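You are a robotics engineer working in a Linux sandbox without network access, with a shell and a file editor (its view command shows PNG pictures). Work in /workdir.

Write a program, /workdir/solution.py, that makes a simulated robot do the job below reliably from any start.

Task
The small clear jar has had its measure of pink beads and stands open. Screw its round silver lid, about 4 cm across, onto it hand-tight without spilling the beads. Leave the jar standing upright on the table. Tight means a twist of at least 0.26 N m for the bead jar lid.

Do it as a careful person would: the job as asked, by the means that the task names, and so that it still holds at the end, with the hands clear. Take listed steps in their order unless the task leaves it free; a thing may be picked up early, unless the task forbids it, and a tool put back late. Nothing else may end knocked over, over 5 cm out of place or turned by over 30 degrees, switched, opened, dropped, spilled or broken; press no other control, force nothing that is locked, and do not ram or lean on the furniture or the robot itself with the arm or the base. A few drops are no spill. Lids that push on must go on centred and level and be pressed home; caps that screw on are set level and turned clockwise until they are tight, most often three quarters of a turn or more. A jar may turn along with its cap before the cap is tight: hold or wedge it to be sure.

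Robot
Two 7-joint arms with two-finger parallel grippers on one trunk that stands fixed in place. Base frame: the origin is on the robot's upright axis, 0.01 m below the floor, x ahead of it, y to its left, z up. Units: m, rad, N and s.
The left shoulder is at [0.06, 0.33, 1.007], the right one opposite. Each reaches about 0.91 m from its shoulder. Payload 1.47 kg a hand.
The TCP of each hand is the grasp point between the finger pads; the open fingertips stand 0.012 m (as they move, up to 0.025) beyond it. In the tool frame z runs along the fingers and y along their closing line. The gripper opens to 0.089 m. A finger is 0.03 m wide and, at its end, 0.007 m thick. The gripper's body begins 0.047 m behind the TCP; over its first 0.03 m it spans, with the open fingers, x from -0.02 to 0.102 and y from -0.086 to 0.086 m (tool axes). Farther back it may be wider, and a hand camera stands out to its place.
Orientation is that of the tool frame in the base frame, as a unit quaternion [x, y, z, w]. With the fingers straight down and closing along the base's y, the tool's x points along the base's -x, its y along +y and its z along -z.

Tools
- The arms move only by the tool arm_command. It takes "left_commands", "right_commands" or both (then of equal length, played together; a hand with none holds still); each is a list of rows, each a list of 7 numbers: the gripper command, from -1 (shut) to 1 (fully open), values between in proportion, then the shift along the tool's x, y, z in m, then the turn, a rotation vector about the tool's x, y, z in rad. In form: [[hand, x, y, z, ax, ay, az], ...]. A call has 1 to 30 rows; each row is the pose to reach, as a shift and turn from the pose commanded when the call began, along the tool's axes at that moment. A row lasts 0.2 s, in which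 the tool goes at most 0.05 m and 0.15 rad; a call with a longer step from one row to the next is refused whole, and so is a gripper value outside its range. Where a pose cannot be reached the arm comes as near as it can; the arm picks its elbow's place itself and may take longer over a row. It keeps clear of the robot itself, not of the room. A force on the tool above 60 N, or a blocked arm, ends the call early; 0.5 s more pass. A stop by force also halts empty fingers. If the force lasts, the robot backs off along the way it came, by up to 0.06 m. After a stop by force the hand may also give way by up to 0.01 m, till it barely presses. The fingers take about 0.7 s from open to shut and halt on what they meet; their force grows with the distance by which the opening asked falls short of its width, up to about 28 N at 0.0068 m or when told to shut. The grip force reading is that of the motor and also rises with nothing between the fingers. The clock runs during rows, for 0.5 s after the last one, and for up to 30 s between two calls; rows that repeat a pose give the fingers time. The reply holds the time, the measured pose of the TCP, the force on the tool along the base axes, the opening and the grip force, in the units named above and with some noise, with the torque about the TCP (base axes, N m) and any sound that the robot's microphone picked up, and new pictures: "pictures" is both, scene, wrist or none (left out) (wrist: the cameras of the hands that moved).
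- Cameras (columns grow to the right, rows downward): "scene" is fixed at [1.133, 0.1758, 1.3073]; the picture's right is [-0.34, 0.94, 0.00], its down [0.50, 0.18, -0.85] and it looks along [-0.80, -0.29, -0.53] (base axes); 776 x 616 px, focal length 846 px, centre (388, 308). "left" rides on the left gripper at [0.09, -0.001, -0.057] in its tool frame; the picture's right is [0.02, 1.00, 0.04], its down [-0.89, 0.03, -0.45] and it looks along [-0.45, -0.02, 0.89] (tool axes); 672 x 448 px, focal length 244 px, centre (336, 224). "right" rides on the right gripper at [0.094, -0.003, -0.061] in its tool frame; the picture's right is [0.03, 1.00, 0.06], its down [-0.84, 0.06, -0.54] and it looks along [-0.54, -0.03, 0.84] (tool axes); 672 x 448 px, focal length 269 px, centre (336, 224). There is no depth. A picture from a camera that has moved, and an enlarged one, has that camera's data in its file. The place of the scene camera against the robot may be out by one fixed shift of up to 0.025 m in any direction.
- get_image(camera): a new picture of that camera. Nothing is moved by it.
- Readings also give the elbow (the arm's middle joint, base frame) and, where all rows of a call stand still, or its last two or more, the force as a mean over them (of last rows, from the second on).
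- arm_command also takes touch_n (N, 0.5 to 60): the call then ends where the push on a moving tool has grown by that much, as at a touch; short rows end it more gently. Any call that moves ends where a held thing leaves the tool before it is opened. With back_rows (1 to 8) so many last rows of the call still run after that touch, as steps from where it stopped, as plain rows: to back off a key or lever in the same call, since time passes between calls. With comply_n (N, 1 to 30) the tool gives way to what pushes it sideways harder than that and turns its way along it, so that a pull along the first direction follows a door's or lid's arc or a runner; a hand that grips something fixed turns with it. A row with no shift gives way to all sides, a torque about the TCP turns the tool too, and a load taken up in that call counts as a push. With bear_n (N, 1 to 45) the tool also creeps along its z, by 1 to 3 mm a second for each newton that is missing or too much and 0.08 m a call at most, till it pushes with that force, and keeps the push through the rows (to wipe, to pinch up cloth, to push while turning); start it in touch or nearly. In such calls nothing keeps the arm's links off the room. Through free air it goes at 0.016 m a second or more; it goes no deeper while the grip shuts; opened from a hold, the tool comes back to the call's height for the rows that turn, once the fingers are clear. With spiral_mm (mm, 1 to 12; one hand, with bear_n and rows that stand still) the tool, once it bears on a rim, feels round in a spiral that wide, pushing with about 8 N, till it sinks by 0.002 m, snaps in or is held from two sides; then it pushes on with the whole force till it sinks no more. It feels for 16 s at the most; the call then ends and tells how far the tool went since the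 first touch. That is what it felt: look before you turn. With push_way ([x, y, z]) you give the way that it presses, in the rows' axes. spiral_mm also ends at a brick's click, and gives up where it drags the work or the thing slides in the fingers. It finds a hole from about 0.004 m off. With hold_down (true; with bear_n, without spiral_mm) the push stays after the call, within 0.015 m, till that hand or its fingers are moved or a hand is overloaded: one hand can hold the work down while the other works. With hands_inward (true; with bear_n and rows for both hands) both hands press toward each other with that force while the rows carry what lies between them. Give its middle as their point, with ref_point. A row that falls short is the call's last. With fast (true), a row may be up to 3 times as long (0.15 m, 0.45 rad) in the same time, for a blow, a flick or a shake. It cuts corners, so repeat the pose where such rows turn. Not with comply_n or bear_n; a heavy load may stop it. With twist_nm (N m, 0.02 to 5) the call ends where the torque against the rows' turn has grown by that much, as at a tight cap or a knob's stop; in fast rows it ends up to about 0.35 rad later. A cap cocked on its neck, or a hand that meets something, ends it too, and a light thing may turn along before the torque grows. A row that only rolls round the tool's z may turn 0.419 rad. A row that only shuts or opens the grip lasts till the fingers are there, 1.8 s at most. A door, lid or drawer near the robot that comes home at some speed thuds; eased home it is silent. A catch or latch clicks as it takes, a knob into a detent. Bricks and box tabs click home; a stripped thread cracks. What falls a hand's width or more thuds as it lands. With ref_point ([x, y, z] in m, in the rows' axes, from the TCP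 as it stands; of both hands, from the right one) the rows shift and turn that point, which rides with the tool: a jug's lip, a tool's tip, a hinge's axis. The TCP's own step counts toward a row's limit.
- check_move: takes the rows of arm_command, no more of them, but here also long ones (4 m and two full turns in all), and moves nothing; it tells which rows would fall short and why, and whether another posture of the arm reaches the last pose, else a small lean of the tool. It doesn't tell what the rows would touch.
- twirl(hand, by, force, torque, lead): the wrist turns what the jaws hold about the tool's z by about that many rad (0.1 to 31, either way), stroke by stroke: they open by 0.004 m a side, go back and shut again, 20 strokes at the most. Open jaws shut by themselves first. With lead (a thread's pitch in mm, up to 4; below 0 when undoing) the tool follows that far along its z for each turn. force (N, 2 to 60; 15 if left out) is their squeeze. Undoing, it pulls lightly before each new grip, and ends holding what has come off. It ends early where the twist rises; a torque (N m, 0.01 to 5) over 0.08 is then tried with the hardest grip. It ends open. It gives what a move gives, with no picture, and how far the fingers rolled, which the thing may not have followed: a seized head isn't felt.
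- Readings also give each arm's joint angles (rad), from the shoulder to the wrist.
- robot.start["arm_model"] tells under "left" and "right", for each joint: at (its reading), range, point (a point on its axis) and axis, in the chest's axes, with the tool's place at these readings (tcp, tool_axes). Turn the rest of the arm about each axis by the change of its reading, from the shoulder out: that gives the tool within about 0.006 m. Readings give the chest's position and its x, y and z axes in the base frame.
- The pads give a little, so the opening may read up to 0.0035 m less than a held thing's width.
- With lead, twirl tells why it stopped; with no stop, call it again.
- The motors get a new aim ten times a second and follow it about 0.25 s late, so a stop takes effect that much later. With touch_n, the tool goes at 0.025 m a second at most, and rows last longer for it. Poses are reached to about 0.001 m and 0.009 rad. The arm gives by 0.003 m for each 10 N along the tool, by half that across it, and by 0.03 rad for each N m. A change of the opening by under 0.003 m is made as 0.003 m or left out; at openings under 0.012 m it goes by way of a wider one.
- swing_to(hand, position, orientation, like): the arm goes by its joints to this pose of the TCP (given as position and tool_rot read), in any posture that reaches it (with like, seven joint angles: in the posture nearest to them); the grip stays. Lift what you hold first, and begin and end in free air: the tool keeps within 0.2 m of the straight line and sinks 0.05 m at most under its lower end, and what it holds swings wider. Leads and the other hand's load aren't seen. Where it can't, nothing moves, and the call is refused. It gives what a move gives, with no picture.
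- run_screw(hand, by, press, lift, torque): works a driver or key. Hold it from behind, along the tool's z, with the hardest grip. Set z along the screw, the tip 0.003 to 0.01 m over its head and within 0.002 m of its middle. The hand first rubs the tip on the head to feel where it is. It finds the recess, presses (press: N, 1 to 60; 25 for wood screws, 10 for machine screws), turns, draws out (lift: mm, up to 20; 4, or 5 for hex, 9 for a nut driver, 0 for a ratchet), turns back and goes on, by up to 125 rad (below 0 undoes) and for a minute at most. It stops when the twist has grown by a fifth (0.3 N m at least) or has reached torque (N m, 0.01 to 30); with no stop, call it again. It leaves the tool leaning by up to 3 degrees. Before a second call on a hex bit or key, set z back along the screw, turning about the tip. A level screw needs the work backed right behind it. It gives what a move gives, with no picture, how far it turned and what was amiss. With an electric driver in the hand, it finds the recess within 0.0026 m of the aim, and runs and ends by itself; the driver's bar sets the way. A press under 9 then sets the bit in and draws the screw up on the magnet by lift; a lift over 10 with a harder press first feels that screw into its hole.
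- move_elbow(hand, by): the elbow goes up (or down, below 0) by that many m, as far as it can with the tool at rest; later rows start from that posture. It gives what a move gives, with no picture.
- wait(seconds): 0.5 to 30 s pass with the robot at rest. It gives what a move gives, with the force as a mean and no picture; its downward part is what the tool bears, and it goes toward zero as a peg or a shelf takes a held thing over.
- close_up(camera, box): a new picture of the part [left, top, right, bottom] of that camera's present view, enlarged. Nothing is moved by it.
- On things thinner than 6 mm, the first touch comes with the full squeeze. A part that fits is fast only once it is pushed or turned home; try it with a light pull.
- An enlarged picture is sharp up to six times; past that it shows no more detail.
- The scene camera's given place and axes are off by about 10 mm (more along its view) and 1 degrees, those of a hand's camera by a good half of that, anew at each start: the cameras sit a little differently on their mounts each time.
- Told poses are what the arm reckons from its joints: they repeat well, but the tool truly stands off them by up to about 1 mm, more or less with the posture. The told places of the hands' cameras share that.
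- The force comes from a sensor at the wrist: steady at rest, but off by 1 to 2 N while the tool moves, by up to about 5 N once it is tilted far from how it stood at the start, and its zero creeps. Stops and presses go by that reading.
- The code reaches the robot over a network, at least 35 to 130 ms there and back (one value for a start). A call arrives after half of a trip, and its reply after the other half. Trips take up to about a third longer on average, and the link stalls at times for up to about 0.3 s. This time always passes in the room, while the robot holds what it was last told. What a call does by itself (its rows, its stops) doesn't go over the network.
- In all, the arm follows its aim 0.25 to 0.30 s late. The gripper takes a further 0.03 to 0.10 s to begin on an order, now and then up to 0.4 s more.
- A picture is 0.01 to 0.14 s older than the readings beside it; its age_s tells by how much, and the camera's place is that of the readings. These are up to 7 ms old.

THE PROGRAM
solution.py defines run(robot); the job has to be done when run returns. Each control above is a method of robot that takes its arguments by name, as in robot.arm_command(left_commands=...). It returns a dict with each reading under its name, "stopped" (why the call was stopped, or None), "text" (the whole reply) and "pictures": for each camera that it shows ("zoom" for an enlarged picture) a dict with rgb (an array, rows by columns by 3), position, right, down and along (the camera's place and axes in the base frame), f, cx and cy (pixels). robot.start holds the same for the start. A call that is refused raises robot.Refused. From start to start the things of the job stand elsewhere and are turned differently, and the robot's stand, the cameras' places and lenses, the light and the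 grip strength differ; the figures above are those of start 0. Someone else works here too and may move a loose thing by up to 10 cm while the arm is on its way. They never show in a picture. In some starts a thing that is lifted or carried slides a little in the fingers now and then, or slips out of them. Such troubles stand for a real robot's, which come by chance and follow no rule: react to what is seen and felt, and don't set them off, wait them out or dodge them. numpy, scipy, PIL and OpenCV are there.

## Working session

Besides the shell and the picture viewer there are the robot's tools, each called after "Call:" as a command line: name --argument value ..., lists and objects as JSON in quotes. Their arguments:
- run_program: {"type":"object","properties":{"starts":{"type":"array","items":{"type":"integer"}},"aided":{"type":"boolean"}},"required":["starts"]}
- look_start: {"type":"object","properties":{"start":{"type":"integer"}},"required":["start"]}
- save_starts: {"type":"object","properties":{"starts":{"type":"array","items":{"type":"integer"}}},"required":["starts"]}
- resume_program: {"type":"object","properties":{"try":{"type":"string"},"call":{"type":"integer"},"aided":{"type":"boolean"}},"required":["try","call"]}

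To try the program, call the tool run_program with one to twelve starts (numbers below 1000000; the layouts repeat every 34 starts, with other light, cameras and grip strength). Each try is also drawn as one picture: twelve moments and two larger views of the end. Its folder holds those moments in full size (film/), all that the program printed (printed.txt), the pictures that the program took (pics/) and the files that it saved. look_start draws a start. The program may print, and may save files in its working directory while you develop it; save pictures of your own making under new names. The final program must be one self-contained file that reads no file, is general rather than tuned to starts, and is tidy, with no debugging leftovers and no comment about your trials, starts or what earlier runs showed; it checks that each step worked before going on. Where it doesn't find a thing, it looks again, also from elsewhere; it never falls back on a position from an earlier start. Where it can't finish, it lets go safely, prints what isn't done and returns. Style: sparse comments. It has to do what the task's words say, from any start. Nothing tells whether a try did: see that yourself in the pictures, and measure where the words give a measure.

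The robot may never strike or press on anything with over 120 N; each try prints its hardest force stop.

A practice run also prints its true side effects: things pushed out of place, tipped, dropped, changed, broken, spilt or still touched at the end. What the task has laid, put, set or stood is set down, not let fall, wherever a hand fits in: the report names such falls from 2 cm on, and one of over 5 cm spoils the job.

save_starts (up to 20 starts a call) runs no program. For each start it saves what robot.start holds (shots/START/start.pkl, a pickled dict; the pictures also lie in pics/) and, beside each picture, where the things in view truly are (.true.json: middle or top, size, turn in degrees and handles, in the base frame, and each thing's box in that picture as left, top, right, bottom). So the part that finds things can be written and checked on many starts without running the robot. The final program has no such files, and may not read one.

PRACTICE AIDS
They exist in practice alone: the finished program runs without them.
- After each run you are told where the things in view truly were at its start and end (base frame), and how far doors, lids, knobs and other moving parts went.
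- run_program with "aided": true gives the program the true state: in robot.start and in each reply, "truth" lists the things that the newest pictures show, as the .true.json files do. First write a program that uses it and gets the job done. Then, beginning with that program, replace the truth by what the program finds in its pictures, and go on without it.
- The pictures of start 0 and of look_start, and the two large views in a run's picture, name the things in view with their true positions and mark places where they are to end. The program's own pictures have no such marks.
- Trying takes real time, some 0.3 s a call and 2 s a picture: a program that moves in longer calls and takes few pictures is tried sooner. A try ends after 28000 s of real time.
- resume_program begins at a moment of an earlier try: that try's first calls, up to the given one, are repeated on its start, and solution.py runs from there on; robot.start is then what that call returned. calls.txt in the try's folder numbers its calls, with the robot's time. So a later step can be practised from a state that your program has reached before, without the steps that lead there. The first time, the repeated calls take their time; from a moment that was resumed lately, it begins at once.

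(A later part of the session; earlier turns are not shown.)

View /workdir/dev/m0.png

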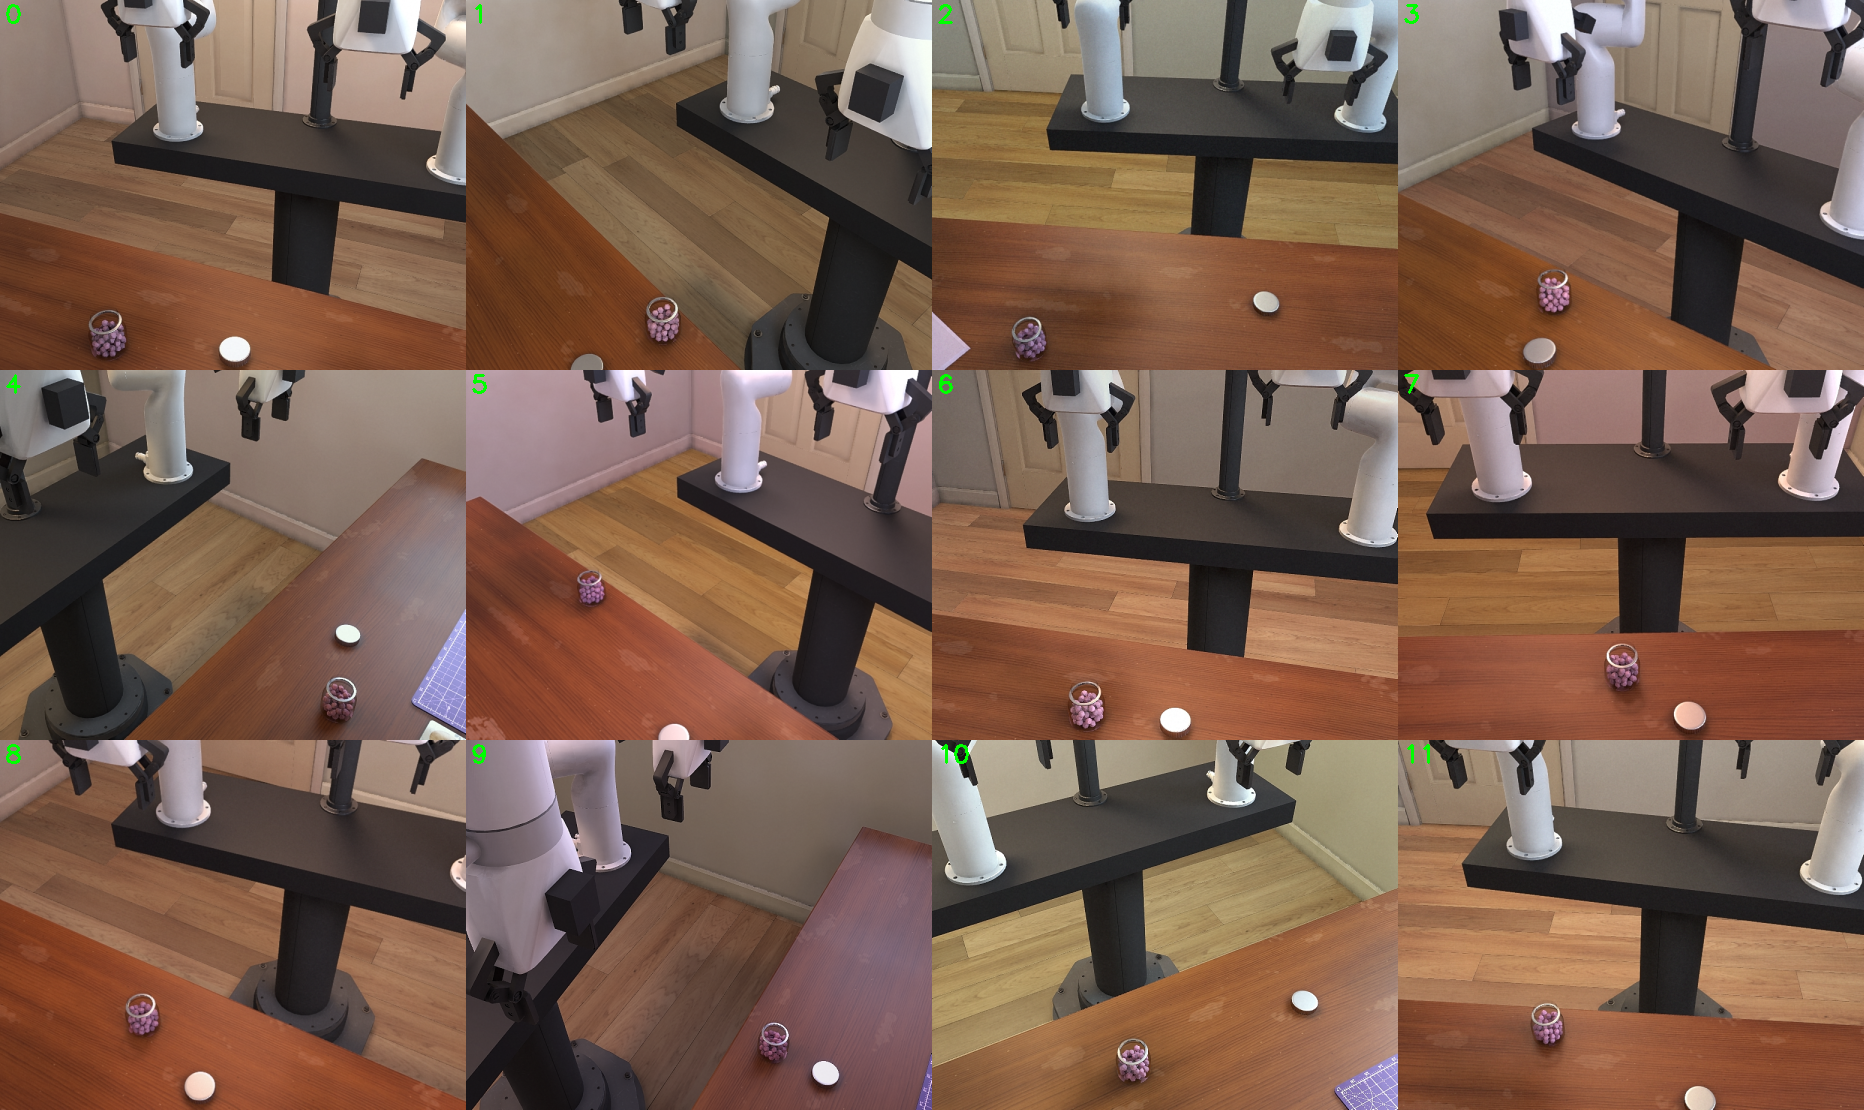

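View /workdir/dev/r0.png

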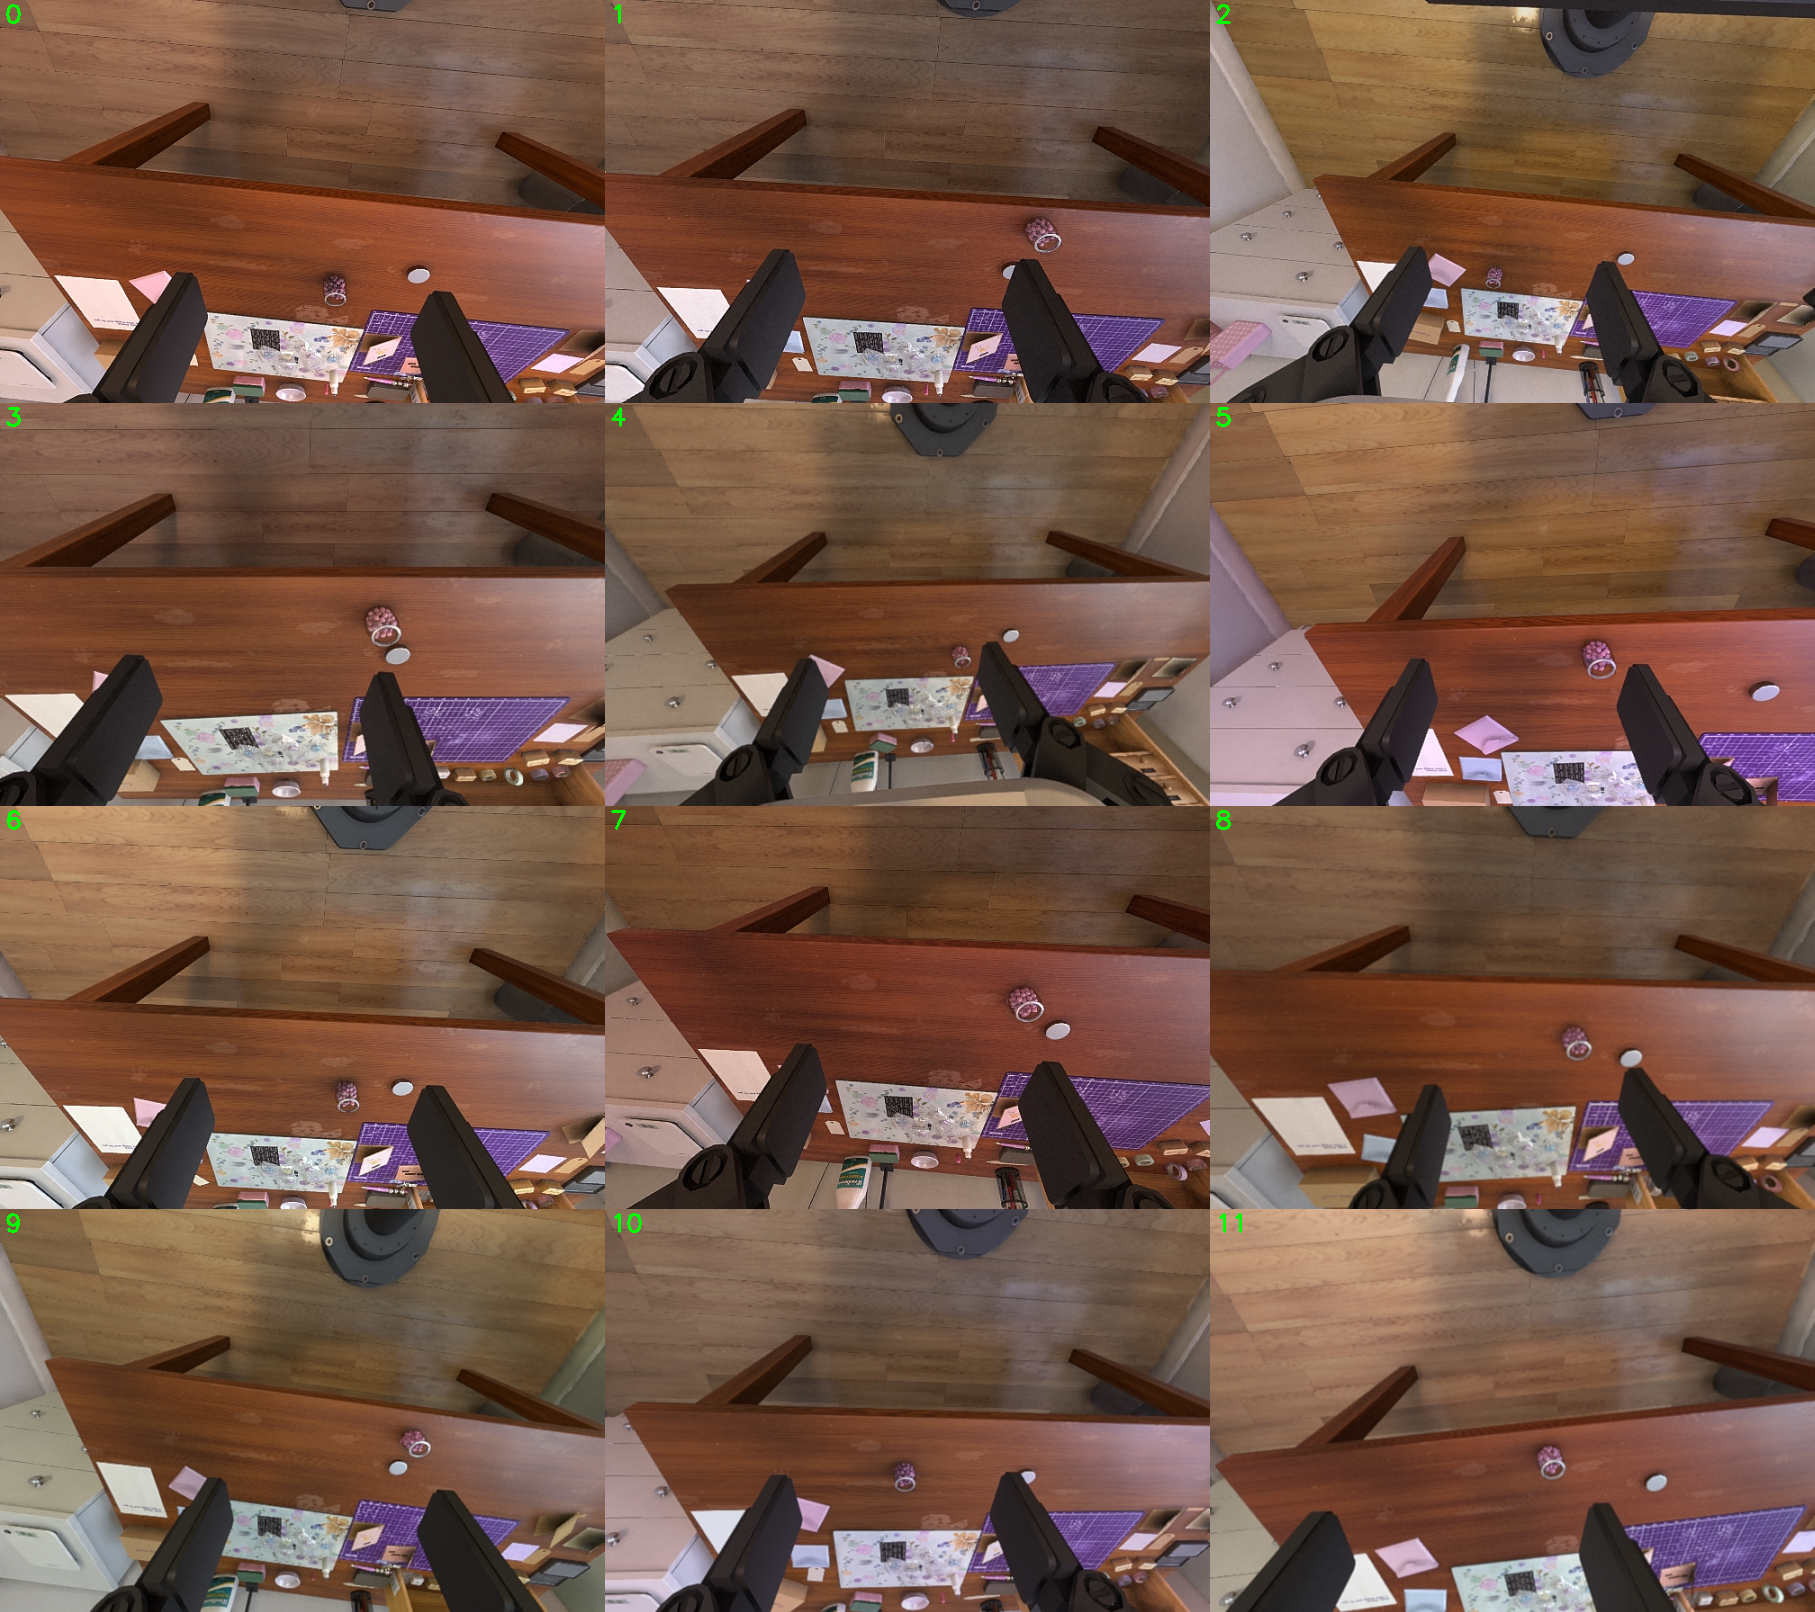

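View /workdir/dev/m1.png

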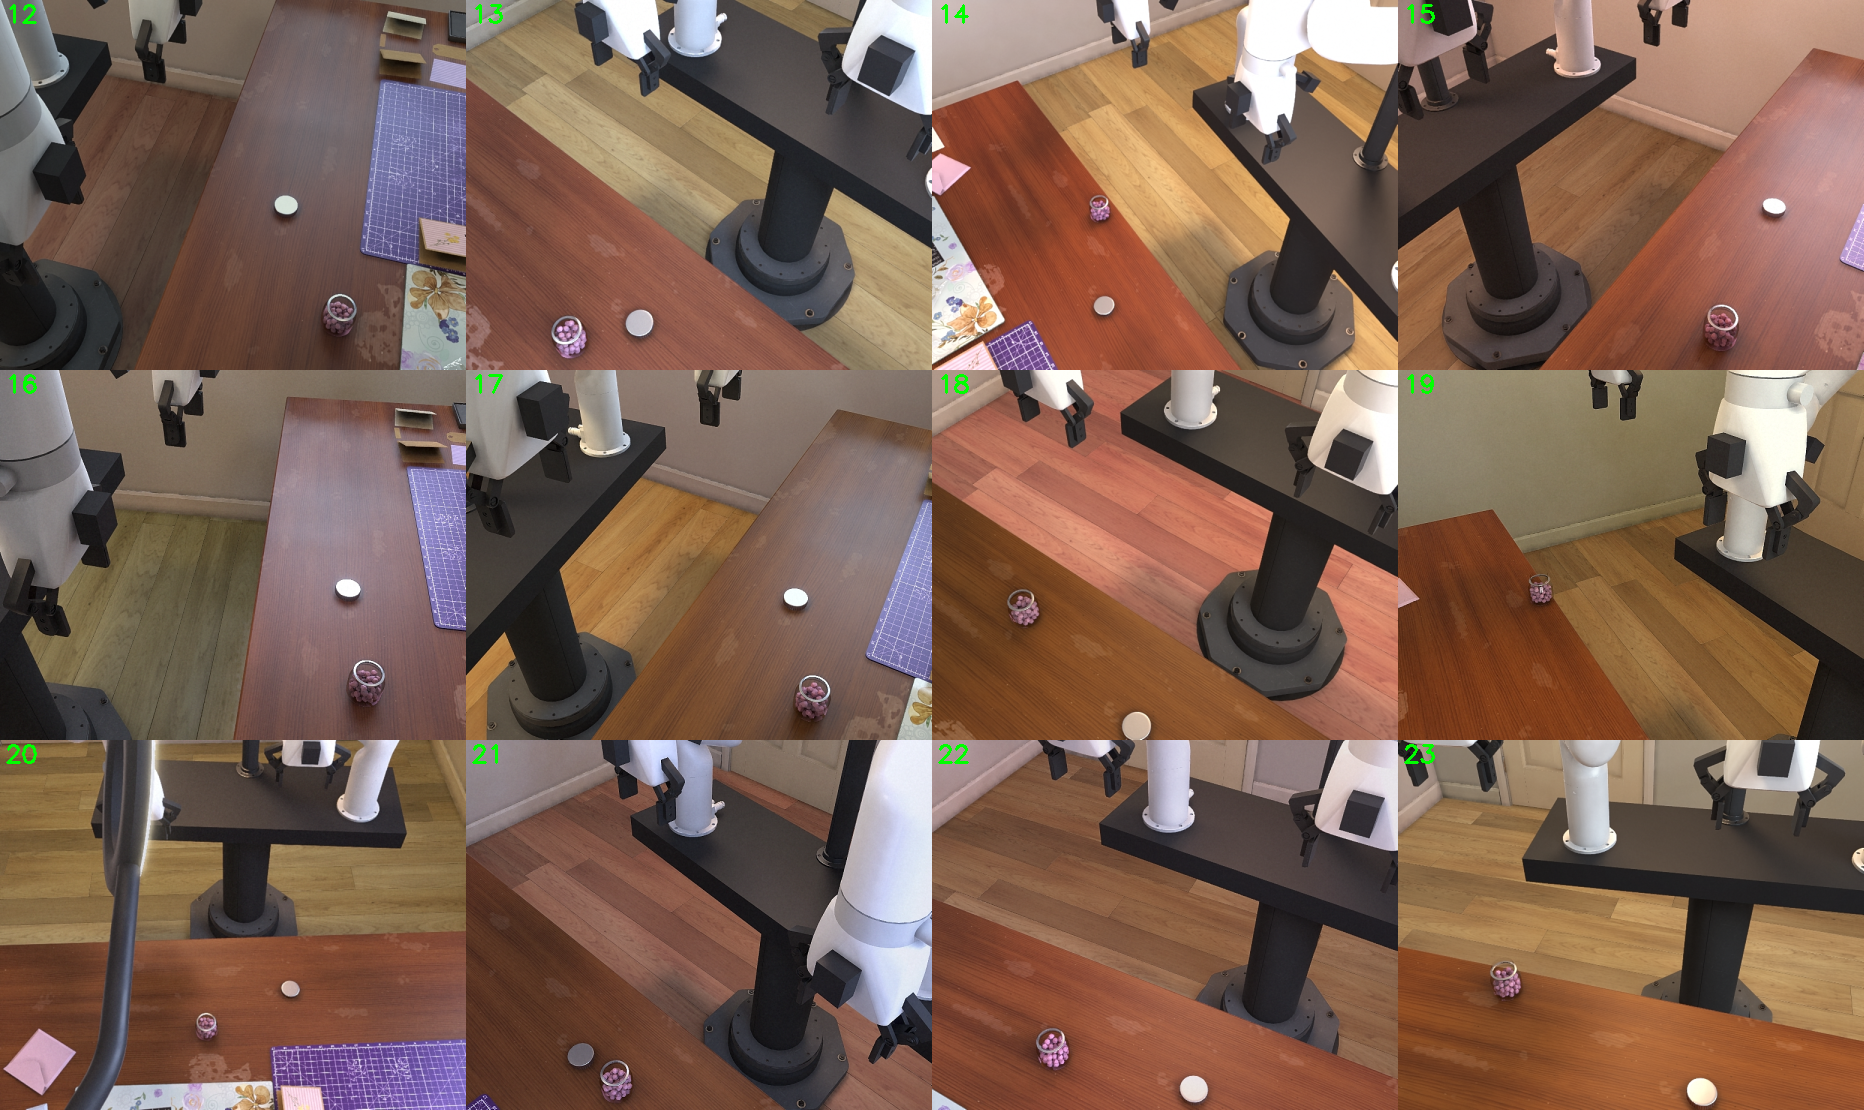

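View /workdir/dev/m2.png

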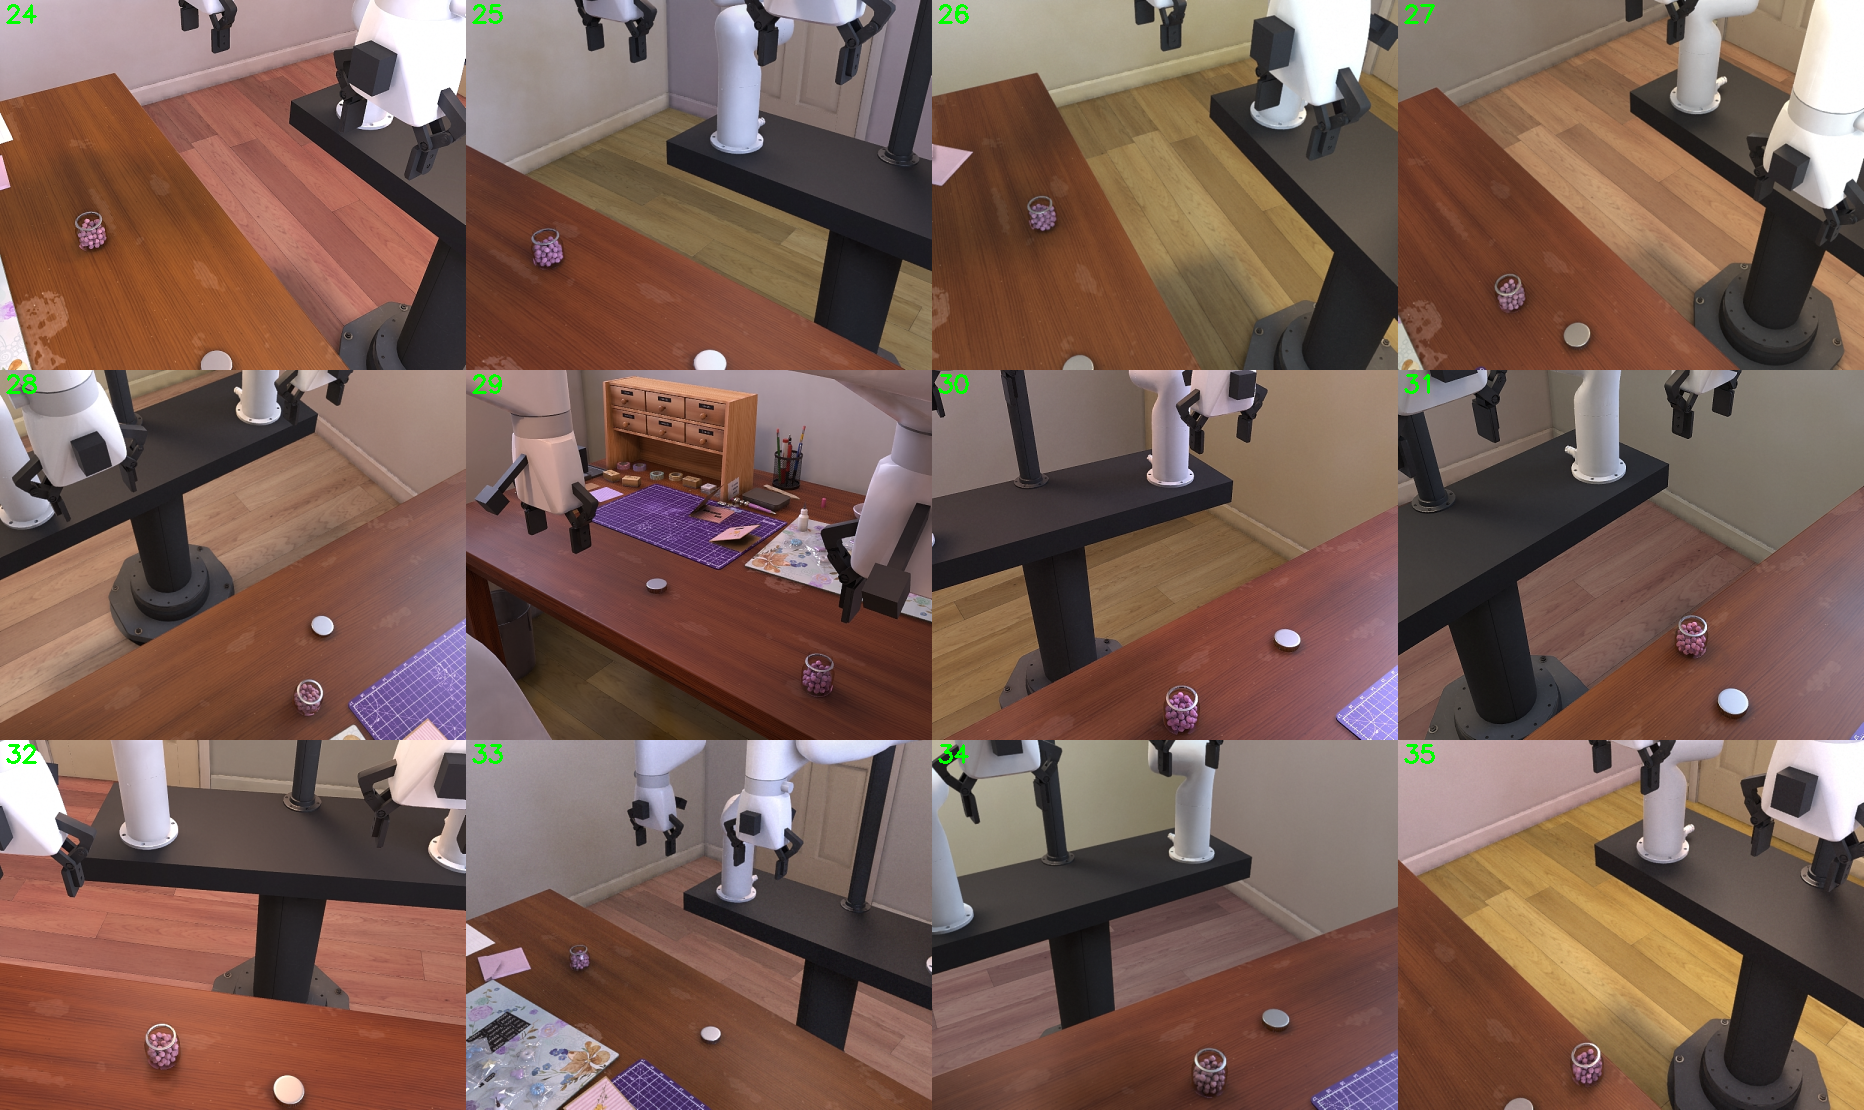

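```bash
cd /workdir; cat > dev/base.py <<'E'
import numpy as np, pickle
from scipy.spatial.transform import Rotation as Rot
from PIL import Image
np.set_printoptions(precision=4, suppress=True, linewidth=160)
OPEN=0.089
def gcmd(w): return float(np.clip(2*w/OPEN-1,-1,1))
def frame(heading,pitch,flip=False):
    """fingers point along heading, pitched down by pitch; camera side up/forward unless flip"""
    h=np.array([np.cos(heading),np.sin(heading),0.]);up=np.array([0,0,1.])
    z=h*np.cos(pitch)-up*np.sin(pitch)
    x=h*np.sin(pitch)+up*np.cos(pitch)
    if flip: x=-x
    return np.column_stack([x,np.cross(z,x),z])
class Bot:
    def __init__(s,robot):
        s.r=robot; s.s=dict(robot.start); s.g={h:gcmd(s.s[h+'_finger_gap']) if s.s[h+'_finger_force']<8 else -1 for h in('left','right')}
    def upd(s,r):
        s.s.update(r); return r
    def p(s,h): return np.array(s.s[h+'_position'])
    def R(s,h): return Rot.from_quat(s.s[h+'_tool_rot']).as_matrix()
    def rows(s,h,p=None,R=None,g=None,step=0.04,astep=0.14,hold=0):
        p0,R0=s.p(h),s.R(h)
        d=np.zeros(3) if p is None else R0.T@(np.asarray(p)-p0)
        rv=np.zeros(3) if R is None else Rot.from_matrix(R0.T@R).as_rotvec()
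        n=max(1,int(np.ceil(max(np.linalg.norm(d)/step,np.linalg.norm(rv)/astep))))
        g=s.g[h] if g is None else g
        return [[g,*(d*min(k,n)/n),*(rv*min(k,n)/n)] for k in range(1,n+1+hold)]
    def move(s,h,p=None,R=None,g=None,step=0.04,astep=0.14,hold=0,**kw):
        if g is not None: s.g[h]=g
        for _ in range(6):
            rows=s.rows(h,p,R,g,step,astep,hold)
            r=s.upd(s.r.arm_command(**{h+'_commands':[[float(v) for v in x] for x in rows[:30]]},**kw))
            if len(rows)<=30 or r['stopped']: break
        return r
    def swing(s,h,p,R,**kw):
        return s.upd(s.r.swing_to(hand=h,position=[float(v) for v in p],orientation=Rot.from_matrix(R).as_quat().tolist(),**kw))
    def show(s,h,tag=''):
        print(tag,h,'t',s.s['time'],'p',s.p(h),'z',s.R(h)[:,2],'F',s.s[h+'_force'],'T',s.s[h+'_wrist_torque'],'gap',s.s[h+'_finger_gap'],s.s[h+'_finger_force'],'q',s.s[h+'_joint angles'],'|',s.s['stopped'])
E
cat > dev/e1.py <<'E'
def run(robot):
    b=Bot(robot)
    print(robot.start.get('truth'))
    d=np.radians
    h='right'
    b.move('left',[0.45,0.35,1.05])
    for pitch in (90,):
      for w in (0.089,0.07,0.055,0.048,0.04,0.0):
        R=frame(0,d(pitch),True)
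        b.move(h,[0.62,-0.3,0.81],R,g=gcmd(w),hold=3)
        r=b.move(h,[0.62,-0.3,0.77],R,step=0.003,touch_n=3); b.show(h,f'pitch {pitch} w {w}')
    print(r['text'])
    b.move(h,[0.62,-0.3,0.95],R,g=gcmd(0.048))
    r=b.swing(h,[0.66,-0.2,0.93],frame(d(70),d(45))); b.show(h,'swing'); print(r['text'])
    for pitch in (45,35,30,25,20,15,10,5,0):
        R=frame(d(70),d(pitch))
        b.move(h,[0.66,-0.2,0.86],R); 
        r=b.move(h,[0.66,-0.2,0.77],R,step=0.004,touch_n=3); b.show(h,f'pitch {pitch}')
        b.move(h,b.p(h)+[0,0,0.03])
    b.move(h,[0.6,0.0,0.95],frame(d(110),0),pictures='both'); b.show(h,'side')
    robot.close_up(camera='scene',box=[0,100,450,450])
    print(robot.check_move(right_commands=b.rows(h,[0.95,0.3,0.9],step=0.1))['text'])
E
cat dev/base.py dev/e1.py > solution.py
```

```text
(no output)
```

Call:
run_program --starts '[0]' --aided true

```text
start 0: the program ran to its end; ended at 85 s after 45 calls; force stops 0; side effects: none; picture: runs/003_start0/film.png
truly, at the start (base frame, m): bead jar middle [0.744, -0.118, 0.799], turned 7.0 degrees; bead jar lid middle [0.704, 0.039, 0.775], turned -92.0 degrees
truly, at the end (base frame, m): bead jar middle [0.744, -0.118, 0.799], turned 7.0 degrees; bead jar lid middle [0.704, 0.039, 0.775], turned -92.0 degrees; yellow bloom sticker middle [0.96, 0.015, 0.794], turned -93.0 degrees; striped card cover middle [0.972, 0.026, 0.79], turned to 20.8 degrees (shut 0.0, open 110.0); striped card middle [0.972, 0.023, 0.773], turned -91.0 degrees
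truly, parts that move: pink envelope flap turns from 180 (shut) to 10 (open) degrees: 172 at the start, 172 to 172 on the way, 172 at the end; striped card cover turns from 0 (shut) to 110 (open) degrees: 20.8 at the start, 20.8 to 20.8 on the way, 20.8 at the end
s on the row's line, as far along as the tool got
pitch 25 right t 54.3 p [ 0.6608 -0.1997  0.7942] z [ 0.3108  0.8513 -0.4226] F [2.4, -3.0, 1.2] T [0.07, 0.18, 0.43] gap 0.0479 0.2 q [-0.168, 0.726, 0.105, 1.822, 1.48, 1.011, -2.47] | stopped in row 19 (right hand): the force on the tool changed by as much as was asked; the commanded pose now lies on the row's line, as far along as the tool got
pitch 20 right t 60.4 p [ 0.6598 -0.2003  0.7939] z [ 0.3189  0.8824 -0.3459] F [1.8, -2.9, 0.9] T [0.02, 0.18, 0.4] gap 0.0479 0.0 q [-0.213, 0.763, 0.127, 1.813, 1.511, 1.08, -2.525] | stopped in row 19 (right hand): the force on the tool changed by as much as was asked; the commanded pose now lies on the row's line, as far along as the tool got
pitch 15 right t 66.2 p [ 0.6599 -0.1997  0.8023] z [ 0.3302  0.907  -0.2614] F [2.1, -3.1, 0.4] T [0.06, 0.13, 0.46] gap 0.0479 0.0 q [-0.257, 0.787, 0.152, 1.806, 1.541, 1.15, -2.566] | stopped in row 17 (right hand): the force on the tool changed by as much as was asked; the commanded pose now lies on the row's line, as far along as the tool got
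pitch 10 right t 71.5 p [ 0.6607 -0.2007  0.8106] z [ 0.3383  0.925  -0.173 ] F [2.1, -3.6, 0.2] T [0.05, 0.09, 0.49] gap 0.0479 0.1 q [-0.297, 0.817, 0.175, 1.794, 1.564, 1.225, -2.594] | stopped in row 14 (right hand): the force on the tool changed by as much as was asked; the commanded pose now lies on the row's line, as far along as the tool got
pitch 5 right t 76.4 p [ 0.6599 -0.2001  0.8185] z [ 0.3416  0.9361 -0.0838] F [2.4, -3.7, 0.1] T [0.02, 0.05, 0.53] gap 0.0479 0.1 q [-0.333, 0.848, 0.197, 1.785, 1.587, 1.297, -2.628] | stopped in row 13 (right hand): the force on the tool changed by as much as was asked; the commanded pose now lies on the row's line, as far along as the tool got
pitch 0 right t 81.0 p [ 0.6598 -0.2006  0.8252] z [ 0.3426  0.9395 -0.002 ] F [2.2, -3.9, 0.0] T [-0.01, 0.02, 0.53] gap 0.0479 0.0 q [-0.363, 0.885, 0.218, 1.77, 1.599, 1.361, -2.655] | stopped in row 11 (right hand): the force on the tool changed by as much as was asked; the commanded pose now lies on the row's line, as far along as the tool got
side right t 84.5 p [ 0.6006 -0.0006  0.9504] z [-0.3408  0.9402  0.    ] F [1.6, -3.4, -1.6] T [0.25, 0.07, 0.06] gap 0.0479 0.1 q [-0.089, 0.909, 0.347, 1.377, 1.222, 1.573, -2.227] | None
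right hand would fall short: row 2, 3, 4, 5 (row 2: the arm is stretched; short by 0.085 m and 0.0 rad; no clear posture reaches the last pose from here)
```

```bash
cd /workdir; ls runs runs/003_start0 runs/003_start0/*/; head -c 5500 runs/003_start0/printed.txt | cut -c1-260
```

```text
runs:
003_start0

runs/003_start0:
calls.txt
film
film.png
pics
printed.txt
solution.py

runs/003_start0/film/:
00_0s.png
01_8s.png
02_19s.png
03_26s.png
04_35s.png
05_42s.png
06_54s.png
07_60s.png
08_66s.png
09_71s.png
10_85s.png
11_85s.png

runs/003_start0/pics/:
000_left.json
000_left.png
000_right.json
000_right.png
000_scene.json
000_scene.png
055_right.json
055_right.png
055_scene.json
055_scene.png
056_zoom.json
056_zoom.png
[{'name': 'bead jar', 'centre': [0.744, -0.118, 0.799], 'size': [0.048, 0.048, 0.058], 'yaw': 7.0, 'tilt': 0, 'foot_top_z': [0.77, 0.828]}, {'name': 'bead jar lid', 'centre': [0.704, 0.039, 0.775], 'size': [0.04, 0.04, 0.011], 'yaw': -92.0, 'tilt': 0, 'foot_to
pitch 90 w 0.089 right t 7.9 p [ 0.6204 -0.3002  0.7827] z [ 0.  0. -1.] F [-0.1, -0.4, 0.7] T [0.03, -0.02, -0.01] gap 0.0888 0.0 q [-0.054, 0.548, 0.117, 1.855, -0.091, 0.742, -3.026] | stopped in row 12 (right hand): the force on the tool changed by as much
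pitch 90 w 0.07 right t 11.8 p [ 0.6201 -0.2998  0.789 ] z [ 0.  0. -1.] F [-0.5, 0.1, -0.1] T [-0.02, -0.07, 0.02] gap 0.07 0.4 q [-0.061, 0.536, 0.127, 1.855, -0.096, 0.756, -3.023] | stopped in row 9 (right hand): the force on the tool changed by as much as
pitch 90 w 0.055 right t 15.6 p [ 0.6203 -0.3004  0.7927] z [ 0.  0. -1.] F [-0.6, 0.1, 0.5] T [-0.03, -0.06, 0.01] gap 0.0549 0.1 q [-0.068, 0.531, 0.134, 1.854, -0.098, 0.763, -3.021] | stopped in row 8 (right hand): the force on the tool changed by as much 
pitch 90 w 0.048 right t 19.2 p [ 0.6197 -0.2997  0.7937] z [ 0.002  0.    -1.   ] F [-0.6, -0.1, 0.1] T [0.01, -0.07, 0.0] gap 0.0476 0.1 q [-0.075, 0.527, 0.141, 1.855, -0.103, 0.764, -3.026] | stopped in row 7 (right hand): the force on the tool changed by 
pitch 90 w 0.04 right t 22.8 p [ 0.6199 -0.3006  0.7947] z [ 0.  0. -1.] F [-0.3, 0.1, 0.3] T [-0.02, -0.02, 0.0] gap 0.0395 0.5 q [-0.079, 0.527, 0.145, 1.854, -0.105, 0.768, -3.012] | stopped in row 7 (right hand): the force on the tool changed by as much as
pitch 90 w 0.0 right t 26.3 p [ 0.62   -0.2998  0.7948] z [ 0.002  0.    -1.   ] F [0.1, 0.0, 0.3] T [0.0, -0.01, 0.01] gap 0.0 22.8 q [-0.084, 0.527, 0.152, 1.854, -0.11, 0.768, -3.018] | stopped in row 7 (right hand): the force on the tool changed by as much
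time: 26.3
left_position: [0.4493, 0.3499, 1.05]
left_tool_rot: [0.0, 1.0, 0.0, 0.0]
left_force: [0.1, -0.2, 0.1]
left_wrist_torque: [0.04, 0.01, 0.0]
left_finger_gap: 0.0888
left_finger_force: 0.0
left_joint angles: [0.646, -0.374, -0.585, 2.107, -0.208, 1.356, -3.004]
left_elbow: [0.0251, 0.3929, 1.2962]
right_position: [0.62, -0.2998, 0.7948]
right_tool_rot: [-0.001, 1.0, 0.0, 0.001]
right_force: [0.1, 0.0, 0.3]
right_wrist_torque: [0.0, -0.01, 0.01]
right_finger_gap: 0.0
right_finger_force: 22.8
right_joint angles: [-0.084, 0.527, 0.152, 1.854, -0.11, 0.768, -3.018]
right_elbow: [0.252, -0.3379, 1.2341]
right joints allow a turn about the tool's z of: [6.283, -0.524]
chest position: [-0.0001, 0.0002, 1.0069]
chest axes: [[1.0, 0.0, 0.0], [0.0, 1.0, 0.0], [0.0, 0.0, 1.0]]
stopped in row 7 (right hand): the force on the tool changed by as much as was asked; the commanded pose now lies on the row's line, as far along as the tool got
swing right t 30.1 p [ 0.66   -0.1997  0.93  ] z [ 0.2448  0.6637 -0.7069] F [1.2, -2.1, 0.5] T [0.16, 0.16, 0.2] gap 0.0479 0.0 q [0.089, 0.372, -0.089, 1.834, 1.037, 0.92, -1.864] | None
time: 30.1
left_position: [0.4493, 0.3499, 1.0499]
left_tool_rot: [0.0, 1.0, 0.0, 0.0]
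left_force: [0.3, -0.2, 0.2]
left_wrist_torque: [0.04, 0.05, 0.0]
left_finger_gap: 0.0888
left_finger_force: 0.0
left_joint angles: [0.646, -0.374, -0.585, 2.107, -0.208, 1.356, -3.004]
left_elbow: [0.0251, 0.3929, 1.2962]
right_position: [0.66, -0.1997, 0.93]
right_tool_rot: [0.758, 0.528, 0.314, -0.219]
right_force: [1.2, -2.1, 0.5]
right_wrist_torque: [0.16, 0.16, 0.2]
right_finger_gap: 0.0479
right_finger_force: 0.0
right_joint angles: [0.089, 0.372, -0.089, 1.834, 1.037, 0.92, -1.864]
right_elbow: [0.215, -0.321, 1.2609]
chest position: [-0.0001, 0.0002, 1.0069]
chest axes: [[1.0, 0.0, 0.0], [0.0, 1.0, 0.0], [0.0, 0.0, 1.0]]
pitch 45 right t 35.4 p [ 0.66   -0.2001  0.7977] z [ 0.2429  0.6622 -0.7089] F [1.3, -2.4, 1.2] T [0.13, 0.19, 0.23] gap 0.0479 0.0 q [0.042, 0.616, -0.012, 1.836, 1.215, 0.78, -2.142] | stopped in row 18 (right hand): the force on the tool changed by as much
pitch 35 right t 41.7 p [ 0.6605 -0.2001  0.796 ] z [ 0.2746  0.7738 -0.5708] F [1.5, -2.7, 1.1] T [0.11, 0.16, 0.27] gap 0.0479 0.1 q [-0.068, 0.663, 0.047, 1.829, 1.367, 0.897, -2.323] | stopped in row 18 (right hand): the force on the tool changed by as muc
pitch 30 right t 47.9 p [ 0.6611 -0.1998  0.7954] z [ 0.2993  0.8137 -0.4983] F [2.3, -3.1, 1.3] T [0.11, 0.24, 0.4] gap 0.0479 0.0 q [-0.119, 0.691, 0.079, 1.827, 1.433, 0.948, -2.403] | stopped in row 19 (right hand): the force on the tool changed by as much
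pitch 25 right t 54.3 p [ 0.6608 -0.1997  0.7942] z [ 0.3108  0.8513 -0.4226] F [2.4, -3.0, 1.2] T [0.07, 0.18, 0.43] gap 0.0479 0.2 q [-0.168, 0.726, 0.105, 1.822, 1.48, 1.011, -2.47] | stopped i
```

View /workdir/runs/003_start0/film.png

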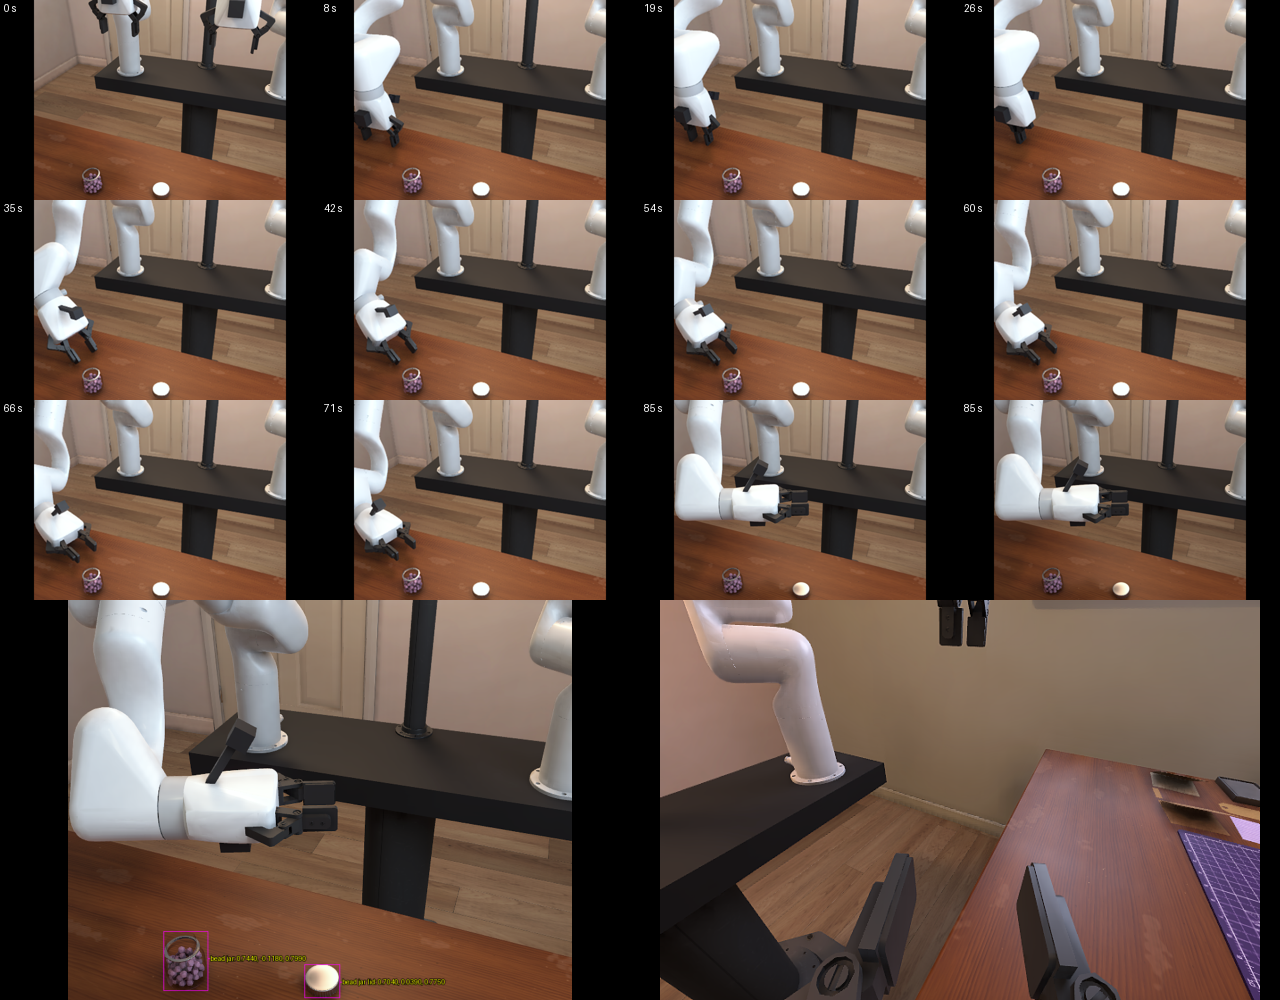

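View /workdir/runs/003_start0/pics/056_zoom.png

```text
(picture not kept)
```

```bash
cd /workdir; cat runs/003_start0/pics/056_zoom.json; python3 -c "
from PIL import Image; print(Image.open('runs/003_start0/pics/056_zoom.png').size)"; tail -3 runs/003_start0/calls.txt | cut -c1-200
```

```text
{"position": [1.133, 0.1758, 1.3073], "right": [-0.3371, 0.9415, 0.0], "down": [0.5006, 0.1793, -0.8469], "along": [-0.7973, -0.2855, -0.5318], "f": 1459.3, "cx": 669.1, "cy": 364.9, "age_s": 0.088}(776, 616)
43 84.5 s arm_command
44 84.7 s close_up
45 84.8 s check_move
```

```bash
cd /workdir; cat > dev/mounts.py <<'E'
import pickle,os,numpy as np
from scipy.spatial.transform import Rotation as Rot
np.set_printoptions(precision=4,suppress=True)
for h in ('left','right'):
    A=[]
    for i in range(40):
        s=pickle.load(open(f'shots/{i}/start.pkl','rb'))
        R=Rot.from_quat(s[h+'_tool_rot']).as_matrix();p=s['pictures'][h]
        A.append([*(R.T@(p['position']-s[h+'_position'])),*(R.T@p['along']),p['f'],*p['rgb'].shape[:2]])
    A=np.array(A);print(h,A.min(0),A.max(0),A.mean(0),A.std(0),sep='\n')
E
python3 dev/mounts.py
cat > dev/e2.py <<'E'
def run(robot):
    b=Bot(robot); d=np.radians
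    T={t['name']:t for t in robot.start['truth']}
    jar=np.array(T['bead jar']['centre']); lid=np.array(T['bead jar lid']['centre']); zt=T['bead jar']['foot_top_z'][0]
    at=lambda p,h: np.array([p[0],p[1],zt+h])
    b.move('right',[0.42,-0.3,1.05])
    RL=frame(d(-90),d(90))
    b.move('left',[0.5,0.15,1.0],RL)
    RL=frame(d(-25),d(90))
    b.move('left',at(lid,0.15),RL,pictures='wrist'); b.show('left','over lid')
    b.move('left',at(lid,0.05),RL,g=gcmd(0.06),pictures='wrist'); b.show('left','over lid')
    b.move('left',at(lid,0.0265),RL,step=0.01); b.show('left','at lid')
    b.move('left',g=-1,pictures='wrist'); b.show('left','grip')
    b.move('left',at(lid,0.15),RL,pictures='wrist'); b.show('left','lift')
    b.move('left',at([0.6,0.25],0.15),frame(d(20),d(90))); b.show('left','aside')
    hd=d(20); hv=np.array([np.cos(hd),np.sin(hd),0])
    b.move('right',[0.45,-0.2,1.0],frame(d(100),d(90))); b.show('right')
    b.move('right',at(jar-0.06*hv,0.12),frame(hd,d(60)),pictures='wrist'); b.show('right')
    b.move('right',at(jar-0.06*hv,0.06),frame(hd,d(30))); b.show('right')
    b.move('right',at(jar-0.06*hv,0.028),frame(hd,d(0)),pictures='wrist'); b.show('right')
    b.move('right',at(jar-0.012*hv,0.028),frame(hd,d(0)),touch_n=5); b.show('right')
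    r=b.move('right',g=-1,pictures='both'); b.show('right','held'); print(r['truth'][:2])
    RL=frame(hd,d(90))
    b.move('left',at(jar+0.03*hv,0.17),RL,pictures='wrist'); b.show('left','above')
    print(robot.check_move(left_commands=b.rows('left',at(jar,0.076),step=0.005))['text'])
    r=b.move('left',at(jar,0.097),RL,touch_n=5,pictures='both'); b.show('left','hover'); print(r['truth'][:2])
    for dz in (0,0.021):
      for sg in (1,-1):
        print(dz,sg,robot.check_move(left_commands=[[-1,0,0,dz,0,0,sg*d(5*k)] for k in range(1,31)])['text'])
    robot.close_up(camera='left',box=[216,240,456,400])
E
cat dev/base.py dev/e2.py > solution.py
```

```text
left
[  0.0847  -0.0049  -0.0634  -0.5862  -0.066    0.808  219.4    448.
 672.    ]
[  0.0949   0.0068  -0.0566  -0.4462   0.0676   0.894  275.3    448.
 672.    ]
[  0.0896   0.0008  -0.0596  -0.519    0.0093   0.8525 247.0525 448.
 672.    ]
[ 0.0029  0.0033  0.0019  0.0425  0.0367  0.0258 15.9215  0.      0.    ]
right
[  0.0839  -0.0062  -0.0638  -0.5889  -0.0657   0.8072 219.1    448.
 672.    ]
[  0.0949   0.0062  -0.058   -0.447    0.0646   0.8932 276.9    448.
 672.    ]
[  0.0897  -0.0004  -0.0607  -0.5188  -0.0007   0.8526 249.0875 448.
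 672.    ]
[ 0.003   0.0039  0.0016  0.0405  0.0414  0.0248 19.6657  0.      0.    ]
```

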